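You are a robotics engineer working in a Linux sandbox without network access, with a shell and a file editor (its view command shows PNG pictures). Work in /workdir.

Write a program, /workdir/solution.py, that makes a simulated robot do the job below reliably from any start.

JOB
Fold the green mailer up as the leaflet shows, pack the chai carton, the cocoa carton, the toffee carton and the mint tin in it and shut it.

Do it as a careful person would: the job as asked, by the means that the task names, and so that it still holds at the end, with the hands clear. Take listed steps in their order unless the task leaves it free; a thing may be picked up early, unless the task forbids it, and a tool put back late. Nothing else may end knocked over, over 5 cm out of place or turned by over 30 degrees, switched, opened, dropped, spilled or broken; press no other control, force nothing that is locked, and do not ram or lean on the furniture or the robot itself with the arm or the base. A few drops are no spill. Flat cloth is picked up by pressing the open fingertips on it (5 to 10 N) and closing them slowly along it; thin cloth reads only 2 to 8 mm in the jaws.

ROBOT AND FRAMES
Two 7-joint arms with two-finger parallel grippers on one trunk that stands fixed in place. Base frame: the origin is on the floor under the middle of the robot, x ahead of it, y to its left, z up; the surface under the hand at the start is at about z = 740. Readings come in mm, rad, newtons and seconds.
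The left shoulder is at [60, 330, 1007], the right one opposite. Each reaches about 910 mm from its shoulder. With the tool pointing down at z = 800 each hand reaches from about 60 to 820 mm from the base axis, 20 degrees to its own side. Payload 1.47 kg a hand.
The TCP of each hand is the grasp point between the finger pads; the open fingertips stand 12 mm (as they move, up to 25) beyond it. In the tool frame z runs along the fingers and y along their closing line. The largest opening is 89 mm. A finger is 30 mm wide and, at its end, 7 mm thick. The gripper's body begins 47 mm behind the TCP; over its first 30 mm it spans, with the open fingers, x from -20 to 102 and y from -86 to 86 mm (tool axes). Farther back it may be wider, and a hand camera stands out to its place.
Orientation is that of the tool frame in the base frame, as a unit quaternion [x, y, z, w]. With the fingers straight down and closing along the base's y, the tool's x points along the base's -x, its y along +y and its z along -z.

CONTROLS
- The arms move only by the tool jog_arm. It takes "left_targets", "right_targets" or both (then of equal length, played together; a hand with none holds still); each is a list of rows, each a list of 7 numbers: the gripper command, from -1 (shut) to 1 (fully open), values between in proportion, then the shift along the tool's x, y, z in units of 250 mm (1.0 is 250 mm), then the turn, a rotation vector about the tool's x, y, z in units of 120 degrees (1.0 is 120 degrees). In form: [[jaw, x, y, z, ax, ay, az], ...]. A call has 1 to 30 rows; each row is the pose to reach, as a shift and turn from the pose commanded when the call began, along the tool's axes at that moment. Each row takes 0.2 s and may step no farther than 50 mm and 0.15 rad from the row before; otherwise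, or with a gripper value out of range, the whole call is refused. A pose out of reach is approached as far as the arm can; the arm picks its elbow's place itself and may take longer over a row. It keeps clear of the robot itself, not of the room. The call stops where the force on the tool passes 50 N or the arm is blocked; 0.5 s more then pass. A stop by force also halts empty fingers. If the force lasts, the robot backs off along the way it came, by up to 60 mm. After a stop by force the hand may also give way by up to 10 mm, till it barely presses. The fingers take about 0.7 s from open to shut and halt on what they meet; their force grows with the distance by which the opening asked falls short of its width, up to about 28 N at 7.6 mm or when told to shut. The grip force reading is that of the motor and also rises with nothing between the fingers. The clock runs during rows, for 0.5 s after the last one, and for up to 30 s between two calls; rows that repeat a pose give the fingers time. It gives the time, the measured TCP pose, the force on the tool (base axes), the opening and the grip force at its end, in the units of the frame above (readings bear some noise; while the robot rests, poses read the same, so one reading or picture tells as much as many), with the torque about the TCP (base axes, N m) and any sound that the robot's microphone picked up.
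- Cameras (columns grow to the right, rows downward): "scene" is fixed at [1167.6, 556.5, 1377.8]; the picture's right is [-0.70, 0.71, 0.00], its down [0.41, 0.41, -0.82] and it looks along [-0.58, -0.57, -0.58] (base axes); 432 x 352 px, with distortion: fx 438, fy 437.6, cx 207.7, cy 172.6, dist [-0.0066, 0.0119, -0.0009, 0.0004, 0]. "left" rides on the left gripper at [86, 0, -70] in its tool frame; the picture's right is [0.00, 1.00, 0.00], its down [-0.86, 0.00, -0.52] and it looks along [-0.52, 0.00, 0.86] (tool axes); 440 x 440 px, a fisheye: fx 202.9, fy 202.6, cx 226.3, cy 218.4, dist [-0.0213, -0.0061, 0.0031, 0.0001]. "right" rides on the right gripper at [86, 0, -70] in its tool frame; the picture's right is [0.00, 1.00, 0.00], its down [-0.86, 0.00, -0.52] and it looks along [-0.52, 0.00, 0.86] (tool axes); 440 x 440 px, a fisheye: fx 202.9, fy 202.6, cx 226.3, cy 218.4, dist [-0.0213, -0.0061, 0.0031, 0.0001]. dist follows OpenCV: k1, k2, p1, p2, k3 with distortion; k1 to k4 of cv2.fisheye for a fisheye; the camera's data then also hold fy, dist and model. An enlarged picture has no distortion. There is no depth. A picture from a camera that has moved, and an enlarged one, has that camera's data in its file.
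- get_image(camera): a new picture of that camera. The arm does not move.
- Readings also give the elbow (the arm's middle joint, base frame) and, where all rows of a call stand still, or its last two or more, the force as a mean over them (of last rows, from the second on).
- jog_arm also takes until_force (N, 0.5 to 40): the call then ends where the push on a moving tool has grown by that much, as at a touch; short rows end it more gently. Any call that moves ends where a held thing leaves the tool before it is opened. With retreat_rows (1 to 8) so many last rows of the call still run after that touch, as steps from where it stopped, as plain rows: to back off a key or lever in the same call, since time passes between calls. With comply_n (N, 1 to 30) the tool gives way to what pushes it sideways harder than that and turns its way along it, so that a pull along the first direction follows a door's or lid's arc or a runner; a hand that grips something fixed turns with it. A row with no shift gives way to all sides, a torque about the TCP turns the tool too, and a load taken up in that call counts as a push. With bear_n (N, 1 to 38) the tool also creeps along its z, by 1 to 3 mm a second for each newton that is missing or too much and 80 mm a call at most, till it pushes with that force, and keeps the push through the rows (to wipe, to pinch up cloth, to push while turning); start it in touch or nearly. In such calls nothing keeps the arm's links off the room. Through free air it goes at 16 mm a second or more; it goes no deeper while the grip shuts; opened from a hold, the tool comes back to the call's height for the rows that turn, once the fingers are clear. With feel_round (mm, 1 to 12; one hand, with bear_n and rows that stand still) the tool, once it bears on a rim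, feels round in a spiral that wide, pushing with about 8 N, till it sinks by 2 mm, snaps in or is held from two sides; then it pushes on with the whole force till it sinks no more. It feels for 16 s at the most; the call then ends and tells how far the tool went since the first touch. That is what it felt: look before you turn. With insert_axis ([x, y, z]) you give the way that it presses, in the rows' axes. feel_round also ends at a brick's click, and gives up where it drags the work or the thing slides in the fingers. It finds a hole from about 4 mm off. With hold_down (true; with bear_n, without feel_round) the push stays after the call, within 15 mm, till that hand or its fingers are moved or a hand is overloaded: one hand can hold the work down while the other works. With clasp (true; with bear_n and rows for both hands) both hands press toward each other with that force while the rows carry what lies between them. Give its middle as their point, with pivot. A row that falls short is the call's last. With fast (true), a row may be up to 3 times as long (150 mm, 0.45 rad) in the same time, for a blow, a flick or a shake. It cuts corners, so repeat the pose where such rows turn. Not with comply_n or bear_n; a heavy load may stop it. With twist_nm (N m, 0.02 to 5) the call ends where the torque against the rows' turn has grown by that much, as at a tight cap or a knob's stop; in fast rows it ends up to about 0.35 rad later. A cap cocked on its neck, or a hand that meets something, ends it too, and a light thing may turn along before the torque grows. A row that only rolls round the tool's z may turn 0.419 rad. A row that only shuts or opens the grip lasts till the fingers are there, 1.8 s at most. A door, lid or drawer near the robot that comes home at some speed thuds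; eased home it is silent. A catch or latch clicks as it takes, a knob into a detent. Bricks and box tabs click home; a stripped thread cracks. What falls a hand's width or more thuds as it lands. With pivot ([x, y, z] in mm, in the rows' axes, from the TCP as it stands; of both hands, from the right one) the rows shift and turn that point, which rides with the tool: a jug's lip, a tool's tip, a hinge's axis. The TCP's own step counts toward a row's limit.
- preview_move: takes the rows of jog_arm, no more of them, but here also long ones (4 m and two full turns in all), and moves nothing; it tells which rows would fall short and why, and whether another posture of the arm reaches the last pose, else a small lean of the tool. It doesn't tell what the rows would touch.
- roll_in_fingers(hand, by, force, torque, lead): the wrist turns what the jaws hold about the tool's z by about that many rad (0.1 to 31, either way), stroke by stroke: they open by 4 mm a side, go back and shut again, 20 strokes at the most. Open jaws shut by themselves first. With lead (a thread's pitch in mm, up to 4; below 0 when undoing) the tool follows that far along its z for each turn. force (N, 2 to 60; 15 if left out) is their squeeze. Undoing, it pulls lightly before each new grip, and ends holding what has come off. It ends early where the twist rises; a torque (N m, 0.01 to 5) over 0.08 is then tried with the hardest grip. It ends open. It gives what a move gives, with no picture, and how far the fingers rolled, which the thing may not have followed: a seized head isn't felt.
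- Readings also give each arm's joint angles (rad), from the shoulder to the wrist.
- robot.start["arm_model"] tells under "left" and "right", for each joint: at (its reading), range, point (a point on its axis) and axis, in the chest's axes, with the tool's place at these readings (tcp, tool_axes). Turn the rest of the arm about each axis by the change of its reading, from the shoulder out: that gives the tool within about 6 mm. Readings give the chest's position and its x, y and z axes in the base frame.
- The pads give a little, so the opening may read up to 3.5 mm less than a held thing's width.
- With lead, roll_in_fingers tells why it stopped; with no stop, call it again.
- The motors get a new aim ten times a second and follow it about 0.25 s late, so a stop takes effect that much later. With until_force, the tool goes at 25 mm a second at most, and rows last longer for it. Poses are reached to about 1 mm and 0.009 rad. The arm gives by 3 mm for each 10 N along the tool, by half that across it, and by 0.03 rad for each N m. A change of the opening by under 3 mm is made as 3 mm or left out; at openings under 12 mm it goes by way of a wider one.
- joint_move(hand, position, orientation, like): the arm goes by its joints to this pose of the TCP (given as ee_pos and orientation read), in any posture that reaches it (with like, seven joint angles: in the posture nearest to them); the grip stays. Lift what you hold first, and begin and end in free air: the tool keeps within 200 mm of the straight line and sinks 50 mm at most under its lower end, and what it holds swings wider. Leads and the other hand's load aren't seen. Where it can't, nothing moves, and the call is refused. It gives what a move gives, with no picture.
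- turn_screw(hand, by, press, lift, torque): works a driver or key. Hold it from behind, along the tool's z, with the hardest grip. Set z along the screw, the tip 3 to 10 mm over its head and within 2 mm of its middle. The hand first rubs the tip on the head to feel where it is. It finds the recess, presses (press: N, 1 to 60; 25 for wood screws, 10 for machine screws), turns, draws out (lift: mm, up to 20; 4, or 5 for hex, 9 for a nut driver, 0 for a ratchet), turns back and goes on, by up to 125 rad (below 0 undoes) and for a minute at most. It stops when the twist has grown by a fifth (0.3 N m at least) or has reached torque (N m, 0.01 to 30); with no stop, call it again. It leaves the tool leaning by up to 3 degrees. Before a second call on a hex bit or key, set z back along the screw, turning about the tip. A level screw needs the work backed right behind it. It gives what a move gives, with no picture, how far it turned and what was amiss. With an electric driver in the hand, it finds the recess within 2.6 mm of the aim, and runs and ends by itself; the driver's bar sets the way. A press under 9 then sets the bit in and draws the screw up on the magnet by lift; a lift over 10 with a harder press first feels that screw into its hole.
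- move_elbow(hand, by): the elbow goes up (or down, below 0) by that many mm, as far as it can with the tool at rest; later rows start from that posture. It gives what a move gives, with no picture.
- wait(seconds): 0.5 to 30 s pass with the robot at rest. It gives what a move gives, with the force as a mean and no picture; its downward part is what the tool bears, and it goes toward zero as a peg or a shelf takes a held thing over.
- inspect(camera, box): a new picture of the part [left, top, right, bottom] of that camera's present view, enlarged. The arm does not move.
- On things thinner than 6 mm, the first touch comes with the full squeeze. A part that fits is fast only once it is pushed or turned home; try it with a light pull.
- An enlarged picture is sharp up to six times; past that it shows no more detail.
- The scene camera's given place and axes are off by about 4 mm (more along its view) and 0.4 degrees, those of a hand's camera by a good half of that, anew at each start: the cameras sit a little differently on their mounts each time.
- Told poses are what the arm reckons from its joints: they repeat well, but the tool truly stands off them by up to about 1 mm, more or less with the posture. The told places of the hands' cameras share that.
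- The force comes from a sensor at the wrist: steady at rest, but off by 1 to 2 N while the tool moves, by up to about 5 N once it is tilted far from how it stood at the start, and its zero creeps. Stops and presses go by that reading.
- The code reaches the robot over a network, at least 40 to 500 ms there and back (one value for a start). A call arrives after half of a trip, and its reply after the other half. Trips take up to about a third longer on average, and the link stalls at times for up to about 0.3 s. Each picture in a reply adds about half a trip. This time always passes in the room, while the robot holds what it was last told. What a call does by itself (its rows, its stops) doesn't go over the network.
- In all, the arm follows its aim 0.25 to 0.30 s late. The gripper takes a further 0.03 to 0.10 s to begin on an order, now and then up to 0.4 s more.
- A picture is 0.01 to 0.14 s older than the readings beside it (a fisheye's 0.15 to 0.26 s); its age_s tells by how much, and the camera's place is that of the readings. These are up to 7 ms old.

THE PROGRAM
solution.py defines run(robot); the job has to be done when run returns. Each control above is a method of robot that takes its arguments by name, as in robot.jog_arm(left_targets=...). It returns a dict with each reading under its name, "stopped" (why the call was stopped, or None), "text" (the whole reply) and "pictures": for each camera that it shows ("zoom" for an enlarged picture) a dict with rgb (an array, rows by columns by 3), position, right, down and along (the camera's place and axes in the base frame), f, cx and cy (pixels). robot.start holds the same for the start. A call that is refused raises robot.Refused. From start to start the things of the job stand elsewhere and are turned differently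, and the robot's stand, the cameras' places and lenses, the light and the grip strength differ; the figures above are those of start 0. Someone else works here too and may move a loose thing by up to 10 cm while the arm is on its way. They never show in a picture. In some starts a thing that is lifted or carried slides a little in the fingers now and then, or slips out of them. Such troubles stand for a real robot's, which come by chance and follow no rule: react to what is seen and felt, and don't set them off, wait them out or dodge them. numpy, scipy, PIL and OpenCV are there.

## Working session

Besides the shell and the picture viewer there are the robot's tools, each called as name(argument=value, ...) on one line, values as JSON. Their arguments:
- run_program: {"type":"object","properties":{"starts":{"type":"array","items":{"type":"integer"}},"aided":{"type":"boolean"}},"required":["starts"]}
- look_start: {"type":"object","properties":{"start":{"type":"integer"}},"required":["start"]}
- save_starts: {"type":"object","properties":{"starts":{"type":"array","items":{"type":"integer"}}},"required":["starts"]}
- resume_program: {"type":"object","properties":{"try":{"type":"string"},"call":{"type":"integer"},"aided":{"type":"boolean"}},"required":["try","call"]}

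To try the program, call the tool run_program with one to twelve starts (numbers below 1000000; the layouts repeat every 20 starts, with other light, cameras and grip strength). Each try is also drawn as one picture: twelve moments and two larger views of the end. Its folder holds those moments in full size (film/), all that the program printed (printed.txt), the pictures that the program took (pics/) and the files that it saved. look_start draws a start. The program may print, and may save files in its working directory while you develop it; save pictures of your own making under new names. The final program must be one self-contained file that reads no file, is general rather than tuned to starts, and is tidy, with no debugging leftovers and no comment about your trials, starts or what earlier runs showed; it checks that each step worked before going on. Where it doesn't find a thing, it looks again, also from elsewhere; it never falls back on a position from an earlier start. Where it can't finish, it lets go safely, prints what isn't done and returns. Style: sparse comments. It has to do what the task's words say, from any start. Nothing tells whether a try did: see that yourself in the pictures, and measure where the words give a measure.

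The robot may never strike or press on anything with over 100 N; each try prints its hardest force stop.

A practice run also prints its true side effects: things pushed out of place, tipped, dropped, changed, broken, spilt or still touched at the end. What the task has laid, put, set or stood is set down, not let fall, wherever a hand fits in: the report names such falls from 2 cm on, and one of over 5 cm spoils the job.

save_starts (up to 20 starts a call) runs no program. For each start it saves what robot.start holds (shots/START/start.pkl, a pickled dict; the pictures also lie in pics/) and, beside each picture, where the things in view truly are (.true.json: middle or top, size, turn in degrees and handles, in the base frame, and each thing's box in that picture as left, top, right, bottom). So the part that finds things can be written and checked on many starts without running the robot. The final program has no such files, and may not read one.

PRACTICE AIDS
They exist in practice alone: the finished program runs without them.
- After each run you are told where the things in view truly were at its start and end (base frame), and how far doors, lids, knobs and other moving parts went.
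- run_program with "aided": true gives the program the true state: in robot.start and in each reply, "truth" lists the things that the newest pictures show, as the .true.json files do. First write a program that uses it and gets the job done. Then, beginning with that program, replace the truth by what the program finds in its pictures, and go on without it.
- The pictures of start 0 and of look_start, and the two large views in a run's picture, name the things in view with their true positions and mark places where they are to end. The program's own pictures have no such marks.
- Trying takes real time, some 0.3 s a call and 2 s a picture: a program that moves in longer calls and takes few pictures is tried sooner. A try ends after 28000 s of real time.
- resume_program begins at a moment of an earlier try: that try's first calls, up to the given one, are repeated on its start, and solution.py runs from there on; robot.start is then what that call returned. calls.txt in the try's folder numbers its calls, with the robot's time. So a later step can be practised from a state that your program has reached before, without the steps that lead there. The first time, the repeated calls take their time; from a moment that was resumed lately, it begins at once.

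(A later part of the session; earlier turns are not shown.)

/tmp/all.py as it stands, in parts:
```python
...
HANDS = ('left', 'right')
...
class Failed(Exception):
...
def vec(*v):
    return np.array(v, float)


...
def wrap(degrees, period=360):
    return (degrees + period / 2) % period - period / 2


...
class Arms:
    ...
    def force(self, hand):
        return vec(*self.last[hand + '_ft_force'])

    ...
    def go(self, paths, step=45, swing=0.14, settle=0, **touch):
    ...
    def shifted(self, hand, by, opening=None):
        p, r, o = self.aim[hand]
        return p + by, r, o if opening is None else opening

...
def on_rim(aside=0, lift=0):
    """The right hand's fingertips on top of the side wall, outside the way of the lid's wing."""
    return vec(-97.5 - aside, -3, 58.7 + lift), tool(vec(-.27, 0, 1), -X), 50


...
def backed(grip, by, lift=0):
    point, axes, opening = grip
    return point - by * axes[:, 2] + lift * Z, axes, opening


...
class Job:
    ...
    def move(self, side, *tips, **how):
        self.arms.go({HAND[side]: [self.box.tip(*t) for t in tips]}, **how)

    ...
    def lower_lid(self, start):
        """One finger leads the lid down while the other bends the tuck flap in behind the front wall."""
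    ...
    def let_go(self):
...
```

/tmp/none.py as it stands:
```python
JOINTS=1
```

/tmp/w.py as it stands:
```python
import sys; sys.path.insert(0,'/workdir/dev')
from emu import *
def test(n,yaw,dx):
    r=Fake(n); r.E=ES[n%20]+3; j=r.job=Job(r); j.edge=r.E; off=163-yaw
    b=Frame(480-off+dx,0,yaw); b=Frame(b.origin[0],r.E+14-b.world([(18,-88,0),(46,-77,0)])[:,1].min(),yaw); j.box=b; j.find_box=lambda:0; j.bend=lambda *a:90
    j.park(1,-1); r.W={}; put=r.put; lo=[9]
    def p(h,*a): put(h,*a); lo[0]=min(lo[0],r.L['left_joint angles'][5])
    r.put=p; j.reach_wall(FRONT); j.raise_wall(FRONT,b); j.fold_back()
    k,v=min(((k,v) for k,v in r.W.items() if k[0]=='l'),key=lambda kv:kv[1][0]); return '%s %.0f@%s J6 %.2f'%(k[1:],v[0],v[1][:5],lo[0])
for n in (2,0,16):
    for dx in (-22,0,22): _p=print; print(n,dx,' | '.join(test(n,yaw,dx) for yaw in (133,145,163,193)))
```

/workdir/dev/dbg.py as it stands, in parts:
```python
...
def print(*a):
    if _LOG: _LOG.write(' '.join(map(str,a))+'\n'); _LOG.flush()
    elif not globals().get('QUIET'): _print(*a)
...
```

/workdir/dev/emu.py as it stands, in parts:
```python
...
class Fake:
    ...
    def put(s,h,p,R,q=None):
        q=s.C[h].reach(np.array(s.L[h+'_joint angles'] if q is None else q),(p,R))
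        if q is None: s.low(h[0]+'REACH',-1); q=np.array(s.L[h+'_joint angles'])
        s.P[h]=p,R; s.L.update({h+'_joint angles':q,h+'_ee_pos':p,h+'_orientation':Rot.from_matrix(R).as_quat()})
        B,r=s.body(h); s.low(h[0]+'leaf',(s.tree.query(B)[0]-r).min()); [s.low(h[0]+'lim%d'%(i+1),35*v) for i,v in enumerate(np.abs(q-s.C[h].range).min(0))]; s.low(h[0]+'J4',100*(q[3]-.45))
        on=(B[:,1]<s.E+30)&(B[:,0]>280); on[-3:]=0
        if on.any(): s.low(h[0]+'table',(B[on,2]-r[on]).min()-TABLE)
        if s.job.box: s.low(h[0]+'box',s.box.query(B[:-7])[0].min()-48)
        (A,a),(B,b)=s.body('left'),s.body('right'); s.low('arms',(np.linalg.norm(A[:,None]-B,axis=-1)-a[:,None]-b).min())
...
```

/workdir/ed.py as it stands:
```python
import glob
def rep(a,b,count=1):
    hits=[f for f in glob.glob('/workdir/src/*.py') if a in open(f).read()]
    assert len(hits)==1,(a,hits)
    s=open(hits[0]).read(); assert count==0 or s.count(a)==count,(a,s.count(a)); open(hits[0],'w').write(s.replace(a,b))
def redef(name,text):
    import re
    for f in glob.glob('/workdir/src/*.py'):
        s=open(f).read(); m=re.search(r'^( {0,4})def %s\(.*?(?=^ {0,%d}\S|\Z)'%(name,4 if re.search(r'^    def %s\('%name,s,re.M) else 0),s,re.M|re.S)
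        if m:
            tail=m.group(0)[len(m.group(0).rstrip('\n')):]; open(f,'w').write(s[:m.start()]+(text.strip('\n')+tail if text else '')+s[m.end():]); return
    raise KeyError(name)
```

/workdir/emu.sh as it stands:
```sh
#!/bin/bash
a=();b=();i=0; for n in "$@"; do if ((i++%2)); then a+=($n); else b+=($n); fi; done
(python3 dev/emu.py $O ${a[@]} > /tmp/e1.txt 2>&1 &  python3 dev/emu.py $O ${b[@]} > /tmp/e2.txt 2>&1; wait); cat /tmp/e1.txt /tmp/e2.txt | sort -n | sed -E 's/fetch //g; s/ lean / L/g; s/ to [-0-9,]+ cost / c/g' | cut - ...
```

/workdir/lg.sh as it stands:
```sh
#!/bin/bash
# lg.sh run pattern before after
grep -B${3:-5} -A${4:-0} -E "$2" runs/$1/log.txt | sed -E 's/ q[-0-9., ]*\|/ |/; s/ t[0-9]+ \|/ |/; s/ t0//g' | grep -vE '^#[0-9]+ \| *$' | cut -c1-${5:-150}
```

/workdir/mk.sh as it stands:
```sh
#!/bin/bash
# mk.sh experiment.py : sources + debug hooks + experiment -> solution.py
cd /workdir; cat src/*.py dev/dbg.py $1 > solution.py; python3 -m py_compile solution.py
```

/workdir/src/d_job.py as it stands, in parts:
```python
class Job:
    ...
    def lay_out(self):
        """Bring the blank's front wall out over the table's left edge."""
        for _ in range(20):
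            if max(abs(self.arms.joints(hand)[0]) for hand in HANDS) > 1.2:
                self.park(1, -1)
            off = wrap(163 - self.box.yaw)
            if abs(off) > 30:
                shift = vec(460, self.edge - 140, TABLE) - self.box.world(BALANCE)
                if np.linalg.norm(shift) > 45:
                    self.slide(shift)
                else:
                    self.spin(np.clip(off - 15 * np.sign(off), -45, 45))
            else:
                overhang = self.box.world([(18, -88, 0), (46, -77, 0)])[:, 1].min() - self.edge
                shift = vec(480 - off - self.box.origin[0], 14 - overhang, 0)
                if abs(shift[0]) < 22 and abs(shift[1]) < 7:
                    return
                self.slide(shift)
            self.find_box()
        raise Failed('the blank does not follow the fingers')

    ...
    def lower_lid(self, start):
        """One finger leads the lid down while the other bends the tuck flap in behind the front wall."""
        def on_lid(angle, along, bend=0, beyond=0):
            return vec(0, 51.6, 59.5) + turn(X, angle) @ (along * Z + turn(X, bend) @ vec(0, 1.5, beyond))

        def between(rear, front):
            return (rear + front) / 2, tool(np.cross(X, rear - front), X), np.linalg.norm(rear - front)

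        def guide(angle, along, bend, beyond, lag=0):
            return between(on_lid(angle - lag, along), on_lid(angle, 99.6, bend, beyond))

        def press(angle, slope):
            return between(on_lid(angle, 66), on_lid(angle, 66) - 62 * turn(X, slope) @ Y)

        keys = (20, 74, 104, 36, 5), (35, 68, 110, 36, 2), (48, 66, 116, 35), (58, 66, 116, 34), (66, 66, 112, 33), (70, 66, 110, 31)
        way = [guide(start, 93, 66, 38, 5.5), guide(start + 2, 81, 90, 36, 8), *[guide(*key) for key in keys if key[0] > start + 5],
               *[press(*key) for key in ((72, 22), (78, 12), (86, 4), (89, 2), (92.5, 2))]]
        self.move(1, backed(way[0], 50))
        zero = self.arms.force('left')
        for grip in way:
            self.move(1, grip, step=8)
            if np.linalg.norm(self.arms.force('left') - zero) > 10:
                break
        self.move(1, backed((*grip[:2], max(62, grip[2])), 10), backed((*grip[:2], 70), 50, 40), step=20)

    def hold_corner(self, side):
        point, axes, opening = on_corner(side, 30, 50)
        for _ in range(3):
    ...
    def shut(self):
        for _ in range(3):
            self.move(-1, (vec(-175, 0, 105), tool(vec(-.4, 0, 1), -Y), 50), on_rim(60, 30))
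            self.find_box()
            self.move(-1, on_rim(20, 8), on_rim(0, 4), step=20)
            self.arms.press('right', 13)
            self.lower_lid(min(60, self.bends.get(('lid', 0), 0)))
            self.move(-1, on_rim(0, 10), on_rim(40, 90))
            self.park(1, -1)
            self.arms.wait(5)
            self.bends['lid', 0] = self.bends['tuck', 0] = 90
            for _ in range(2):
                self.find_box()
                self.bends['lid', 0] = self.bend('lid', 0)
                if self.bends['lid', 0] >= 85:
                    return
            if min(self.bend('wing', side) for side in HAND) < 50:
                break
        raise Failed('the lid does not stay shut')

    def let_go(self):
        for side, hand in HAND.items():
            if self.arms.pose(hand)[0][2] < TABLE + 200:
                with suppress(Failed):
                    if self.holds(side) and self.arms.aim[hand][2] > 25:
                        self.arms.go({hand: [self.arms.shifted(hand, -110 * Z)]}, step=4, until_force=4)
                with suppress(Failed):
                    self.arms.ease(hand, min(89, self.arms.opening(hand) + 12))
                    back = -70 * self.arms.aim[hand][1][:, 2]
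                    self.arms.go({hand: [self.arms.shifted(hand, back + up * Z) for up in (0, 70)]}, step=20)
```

```bash
cd /workdir && sed -i 's/^for n in (2,0,16):/for n in (2,0,16) if __name__=="__main__" else ():/' /tmp/w.py; cd /tmp; python3 - <<'E'
import w,emu
emu.V=True
for a in ((2,193,0),(0,163,0),(0,140,-10)):
    out=[]; emu._p=lambda *x:out.append(x[-1][1:].replace('  ',' ').replace('[ ','[')) ; w.test(*a); print(a,' '.join(out[i] for i in range(len(out)) if i==0 or out[i]!=out[i-1])[:700])
E
cd /workdir; for r in runs/03[23]*; do sed -n '/STEP fold_front/,/STEP fold_right/p' $r/log.txt | grep -E '^END|\|L.* q[-0-9]' | sed -E 's/^END ([^ ]+).* (E[0-9]+).*/\1 \2/; s/.* q([^ ]+) .*/\1/' | grep -B3 -A1 -m1 ' E' | tr '\n' ' '; echo; done
```

```text
(2, 193, 0) [1.5 -0.6 -0.9 2. -0.5 1.4 -2.9] [-0.3 0.8 -0.2 2.5 1.8 1.7 -1.8] [-0.2 0.8 -0.  2.5 1.9 1.7 -1.7] [0.7 1.2 0.4 1.2 2.2 -1.5 -1.7] [0.7 1.3 0.4 0.9 2.2 -1.6 -1.8] [0.3 0.5 0.5 2.  2.2 -0.7 -1.4] [-0.4 0.8 1.1 1.9 2.2 -0.7 -3. ] [-0.7 1.5 1.  1.4 3.1 -1.1 -1.2] [-0.6 1.5 1.  1.3 3.1 -1.2 -1.1] [-0.6 1.6 1.1 1.2 3.1 -1.2 -1.1] [-1.  1.3 1.2 2.  2.8 -0.6 -1.5]
(0, 163, 0) [0.2 -0. -0.  2. -0.  1.2 -2.9] [-0.5 1. -0.1 1.8 1.1 1.8 -1.3] [-0.4 1. -0.  1.9 1.2 1.7 -1.4] [1.3 0.3 -0.7 2.5 -1.2 0.6 1.3] [1.4 0.3 -0.7 2.5 -1.1 0.7 1.3] [1.4 0.4 -0.7 2.5 -1.1 0.7 1.3] [1.4 0.4 -0.7 2.4 -1.1 0.8 1.3] [1.4 0.5 -0.6 2.4 -1.1 0.8 1.3] [1.4 0.5 -0.6 2.4 -1.  0.8 1.3] [1.4 0.6 -0.6 2.3 -1.  0.9 1.3] [0.5 0. -0.2 2.7 0.2 0. -0.2] [0.1 0.5 0.2 1.9 0.3 0.9 -2.1] [0.  0.4 0.1 1.7 0.3 1.2 -2.1] [-0.3 0.4 -0.2 1.9 0.7 1.6 -1.1] [-0.5 1. -0.1 1.8 1.1 1.8 -1.6] [-0.5 1. -0.  2.  1.1 1.7 -1.6] [-0.4 0.9 -0.  2.  1.2 1.7 -1.4] [0.  0.7 -0.3 2.  1.  1.6 1.1] [0.  0.7 -0.3 1.9 0.9 1.6 1.2] [0.  0.8 -0.3 1.9 0.9 1.7 1.2] [0.  0.4 -0.3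 2.4 1.2 1.2 0.4]
(0, 140, -10) [0.2 -0. -0.  2. -0.  1.2 -2.9] [-0.5 1.3 0.  1.2 0.9 2. -1.1] [-0.4 1.2 0.  1.5 0.9 1.9 -1.2] [-0.4 1.1 0.  1.5 0.9 1.9 -1.2] [1.2 0.4 -0.3 2.7 1.3 -0.6 -1.1] [1.3 0.5 -0.3 2.7 1.3 -0.7 -1.1] [1.3 0.6 -0.3 2.6 1.4 -0.7 -1.1] [1.3 0.7 -0.3 2.6 1.4 -0.8 -1.1] [1.3 0.7 -0.3 2.6 1.5 -0.8 -1.1] [1.4 0.8 -0.3 2.5 1.5 -0.8 -1.1] [1.4 0.8 -0.2 2.5 1.5 -0.9 -1.1] [1.1 0. -0.8 2.7 1.  0.2 -1.3] [0.7 0.6 -0.6 1.9 0.8 1.1 -2.4] [0.7 0.5 -0.7 1.7 0.6 1.3 -2.3] [0.3 0.6 -0.9 1.8 0.9 1.9 -1.3] [-0.1 1.1 -0.5 1.8 1.3 2.1 -1.7] [-0.  1.1 -0.5 1.9 1.4 2. -1.7] [0.  1.1 -0.5 2.  1.4 2. -1.5] [0.5 0.9 -0.8 1.9 1.2 1.9 0.9] [0.4 0.9 -0.8 1.9 1.2 1.9 1. ] [0.4 1. -0.8 1.8 1.2 2.  1.1] [0.7 0.6 -1.  2.4 1.4 1.5 0
-0.3,0.9,-0.2,2.1,1.4,1.7,-1.5 1.7,0.6,-1.1,2.4,-0.5,0.5,0.9 1.1,0.1,-0.8,2.7,-0.2,0.0,0.4 495,156,174 E229 0.1,0.5,0.1,1.9,0.4,0.9,-2.1 
-0.5,0.9,-0.0,2.1,1.3,1.6,-1.4 1.4,0.4,-0.7,2.4,-0.9,0.7,1.2 0.8,0.1,-0.6,2.7,-0.3,0.0,0.5 493,156,173 E230 -0.0,0.5,0.3,1.9,0.3,0.9,-2.1 
-0.1,0.9,-0.1,2.3,1.7,1.7,-1.6 1.9,0.9,-1.1,2.1,0.1,0.8,0.7 1.6,0.3,-1.0,2.6,0.3,0.1,0.4 497,60,178 E131 0.3,0.6,0.1,1.8,0.4,0.9,-1.9 
-0.1,1.1,-0.1,1.7,1.2,1.8,-1.2 2.1,0.8,-1.2,2.6,0.3,0.1,0.1 0.7,0.2,-0.2,2.6,0.6,0.1,-0.7 465,58,145 E131 0.3,0.6,0.1,1.8,0.4,0.9,-2.0 
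-0.4,1.1,0.0,1.6,0.9,1.8,-1.2 2.0,0.8,-1.4,2.8,-0.5,-0.1,0.6 0.9,0.1,-0.5,2.7,0.9,0.1,-1.1 464,160,146 E231 0.6,0.5,-0.4,1.9,0.6,1.0,-2.3 
-0.5,0.8,-0.1,2.3,1.5,1.6,-1.6 1.9,1.1,-1.2,2.3,0.4,0.8,0.4 1.7,0.3,-1.2,2.7,0.7,0.1,-0.0 508,172,188 E231 0.6,0.5,-0.4,1.9,0.7,1.0,-2.3 
-0.1,1.1,-0.1,1.6,1.2,1.8,-1.2 2.1,0.8,-1.2,2.5,0.2,0.1,0.2 0.7,0.2,-0.2,2.6,0.6,0.1,-0.6 471,59,145 E133 0.3,0.6,0.1,1.8,0.4,0.9,-2.0 
-0.5,1.1,0.0,1.6,1.0,1.8,-1.2 1.9,0.8,-1.1,2.8,0.9,-0.1,-0.5 0.9,0.1,-0.7,2.7,0.9,0.1,-1.1 472,203,152 E279 0.6,0.5,-0.5,1.9,0.7,1.0,-2.4 
-0.5,0.9,-0.0,2.0,1.3,1.6,-1.4 1.2,0.3,-0.6,2.4,-1.0,0.7,1.2 0.7,0.1,-0.4,2.7,-0.2,0.0,0.3 489,159,169 E230 -0.0,0.5,0.3,1.9,0.3,0.9,-2.1 
-0.4,1.1,0.0,1.5,0.9,1.8,-1.2 2.0,0.8,-1.4,2.8,-0.3,-0.2,0.4 0.8,0.1,-0.4,2.6,0.9,0.1,-1.1 464,156,144 E229 0.5,0.5,-0.3,1.9,0.6,1.0,-2.3 
-0.5,0.9,-0.1,2.3,1.5,1.6,-1.6 1.5,0.6,-0.9,2.3,-0.4,0.7,1.0 1.3,0.1,-1.0,2.7,-0.4,0.1,0.8 507,168,186 E230 0.0,0.5,0.2,1.9,0.3,0.9,-2.1 
3.1,-1.4,-1.6,1.3,-1.4,1.6,1.2 559,-14,175 E132 
-0.2,1.1,0.1,1.7,1.1,1.7,-1.2 2.0,0.8,-1.2,2.5,-0.2,0.2,0.5 0.5,0.1,-0.0,2.6,0.4,0.1,-0.4 467,56,146 E130 0.1,0.6,0.3,1.8,0.3,0.8,-1.9 
-0.4,1.2,0.0,1.5,0.9,1.9,-1.2 1.9,0.7,-1.0,2.8,0.7,-0.2,-0.5 0.6,0.1,-0.3,2.6,0.9,0.2,-1.2 462,162,143 E231 0.3,0.5,-0.1,1.9,0.5,0.9,-2.2 
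0.0,0.9,-0.2,2.4,1.8,1.8,-1.6 1.8,0.9,-1.1,2.1,0.1,0.8,0.7 1.7,0.3,-1.0,2.6,0.3,0.1,0.4 502,67,182 E133 0.3,0.6,0.1,1.8,0.4,0.9,-2.0 
-0.5,1.2,0.0,1.4,0.9,1.9,-1.1 0.9,0.4,-0.2,2.8,1.1,-0.7,-1.1 0.5,0.0,-0.4,2.7,0.9,0.2,-1.4 460,214,142 E282 0.4,0.5,-0.3,1.9,0.5,1.0,-2.3 
```

```bash
cd /workdir && python3 - <<'E'
from ed import *
rep("wrap(163 - self.box.yaw)","wrap(168 - self.box.yaw)")
rep("if abs(off) > 30:","if abs(off) > 24:")
rep("off - 15 * np.sign(off)","off - 12 * np.sign(off)")
rep("vec(480 - off - self.box.origin[0]","vec(490 - off - self.box.origin[0]")
redef('press','''
    def press(self, hand, newtons, zero=None):
        """From just over a surface, go down till the hand bears on it with this force."""
        zero = self.force(hand)[2] if zero is None else zero
        for _ in range(7):
            missing = newtons - (self.force(hand)[2] - zero)
            if missing < 0.25 * newtons:
                return
            self.go({hand: [self.shifted(hand, -Z * np.clip(missing / 3.6, 1, 5))]}, step=2.5)
        raise Failed('nothing was felt under the fingers')
''')
rep("(66, 66, 112, 33), (70, 66, 110, 31)","(66, 66, 112, 31), (71, 66, 109, 26)")
rep("((72, 22), (78, 12), (86, 4), (89, 2), (92.5, 2))","((73, 11), (79, 7), (86, 3), (89, 2), (92.5, 2))")
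rep("""        zero = self.arms.force('left')
        for grip in way:
            self.move(1, grip, step=8)
            if np.linalg.norm(self.arms.force('left') - zero) > 10:
""","""        zero = {hand: self.arms.force(hand) for hand in HANDS}
        for grip in way:
            self.arms.press('right', 14, zero['right'][2])
            self.move(1, grip, step=8)
            if np.linalg.norm(self.arms.force('left') - zero['left']) > 10:
""")
rep("""            self.arms.press('right', 13)
""","")
rep('"""One finger leads the lid down while the other bends the tuck flap in behind the front wall."""','"""One left finger leads the lid down while the other bends the tuck flap in behind the front wall."""')
E
sed -i 's/35\*v) for i/55*v) for i/' dev/emu.py; O=-n ./emu.sh 2 107 9 104 110 117 116; for r in 033_start96 033_start91; do  ./lg.sh $r 'STEP fold_flaps' 0 70 400 | sed -E 's/(mint|toff|chai|coco) [^ ]+ [^ ]+ //g' | sed '/STEP shut/,$d' | grep -E 'F-?[0-9]{2}|F[-0-9]+,-?[0-9]{2}|F[-0-9]+,[-0-9]+,-?[0-9]{2}|stopped|lw=1[0-9][0-9]'| cut -c1-130; done
```

```text
2 [fold_flaps: llim4 17@fold_wing, rlim4 17@fold_wing] 3s
9 [fold_flaps: llim4 17@fold_wing, rlim4 17@fold_wing] 2s
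104 [fold_flaps: llim4 14@fold_wing] 2s
107 [fold_flaps: llim4 18@fold_wing, rlim4 17@fold_wing]; [shut: llim7 16@lower_lid] 2s
110 [fold_flaps: llim4 16@fold_wing] 2s
116 [survey: rlim1 8@survey]; [fold_front: llim4 18@raise_wall, rlim1 14@park]; [fold_flaps: llim4 16@fold_wing] 2s
117 [fold_flaps: llim4 16@fold_wing] 2s
#389 |L 71,44,100 o50 F1,1,0 T-6,-16,12 |R F-3,0,0 | lid=4 rlw=115  
#390 |L 52,46,100 o10 F1,1,0 T-0,-18,8 | lid=1 rlw=166  
#405 |R -71,43,100 o50 F-2,1,-1 T-8,-5,-16 | llw=117 lid=4  
#406 |R -52,46,101 o13 | llw=163 lid=-0 stopped in row 6 (right hand): the held thing left the tool; the commanded pose is now the
#415 |R -70,44,99 o50 F-0,0,-1 | llw=131 lid=2  
#416 |R -51,46,100 o12 F-0,-1,-1 | M 1,-8,2 90 llw=172 lid=-2  
#418 |R -186,18,102 o70 F0,1,-1 | llw=101 lid=1  
END 455,137,87 s0.26 err -9.3,0.5,-2.6 E282 M -0,-9,1 90 leaf 588,-277 bw=89 fw=90 lbe=90 lfe=90 liw=99 llw=101 low=90 lwt=80 rbe=
#331 |L 71,44,100 o50 F1,3,0 T-30,-11,44 |R -86,-22,38 o10 F-2,-2,2 | M -1,-3,2 90 t1 t1 lid=2 rlw=115  
#332 |L 52,47,100 o12 F0,2,0 T-27,-10,37 |R -86,-21,38 o10 F-2,-1,2 | lid=-1 rlw=162  
#347 |L 86,-22,38 o10 F2,-0,1 T-7,-15,-17 |R -71,43,100 o50 F-3,-1,1 T20,-0,14 | M 1,-4,2 90 llw=118 lid=2  
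#348 |L 85,-22,38 o10 F1,1,1 T-9,-13,-26 |R -51,47,100 o13 F-1,-2,2 T19,2,16 | llw=164 lid=-2  
```

```bash
cd /workdir && python3 - <<'E'
from ed import *
rep("""> 10:
                break
        self.move(1, backed((*grip[:2], max(62, grip[2])), 10), backed((*grip[:2], 70), 50, 40), step=20)
""","""> 10:
                raise Failed('the lid is caught')
""")
rep("""            self.lower_lid(min(60, self.bends.get(('lid', 0), 0)))
            self.move(-1, on_rim(0, 10), on_rim(40, 90))
""","""            with suppress(Failed):
                self.lower_lid(min(60, self.bends.get(('lid', 0), 0)))
            self.let_go()
""")
E
O=-n ./emu.sh 2 116; ./mk.sh /tmp/none.py; grep -h 'SEE.*box' runs/03[23]*/log.txt | grep -c . ; for r in runs/03[23]* runs/029*; do sed -n '/STEP fold_back/,/STEP shut/p' $r/log.txt | grep 'SEE.*box' | awk -v r=${r: -2} '$9>7{printf "%s:%s gap %s; ",r,$2,$9}'; done
```

```text
2 [fold_flaps: llim4 17@fold_wing, rlim4 17@fold_wing] 2s
116 [survey: rlim1 8@survey]; [fold_front: llim4 18@raise_wall, rlim1 14@park]; [fold_flaps: llim4 16@fold_wing] 2s
359
32:#416 gap 8.0; 96:#413 gap 7.7; 67:#299 gap 40.3; 
```

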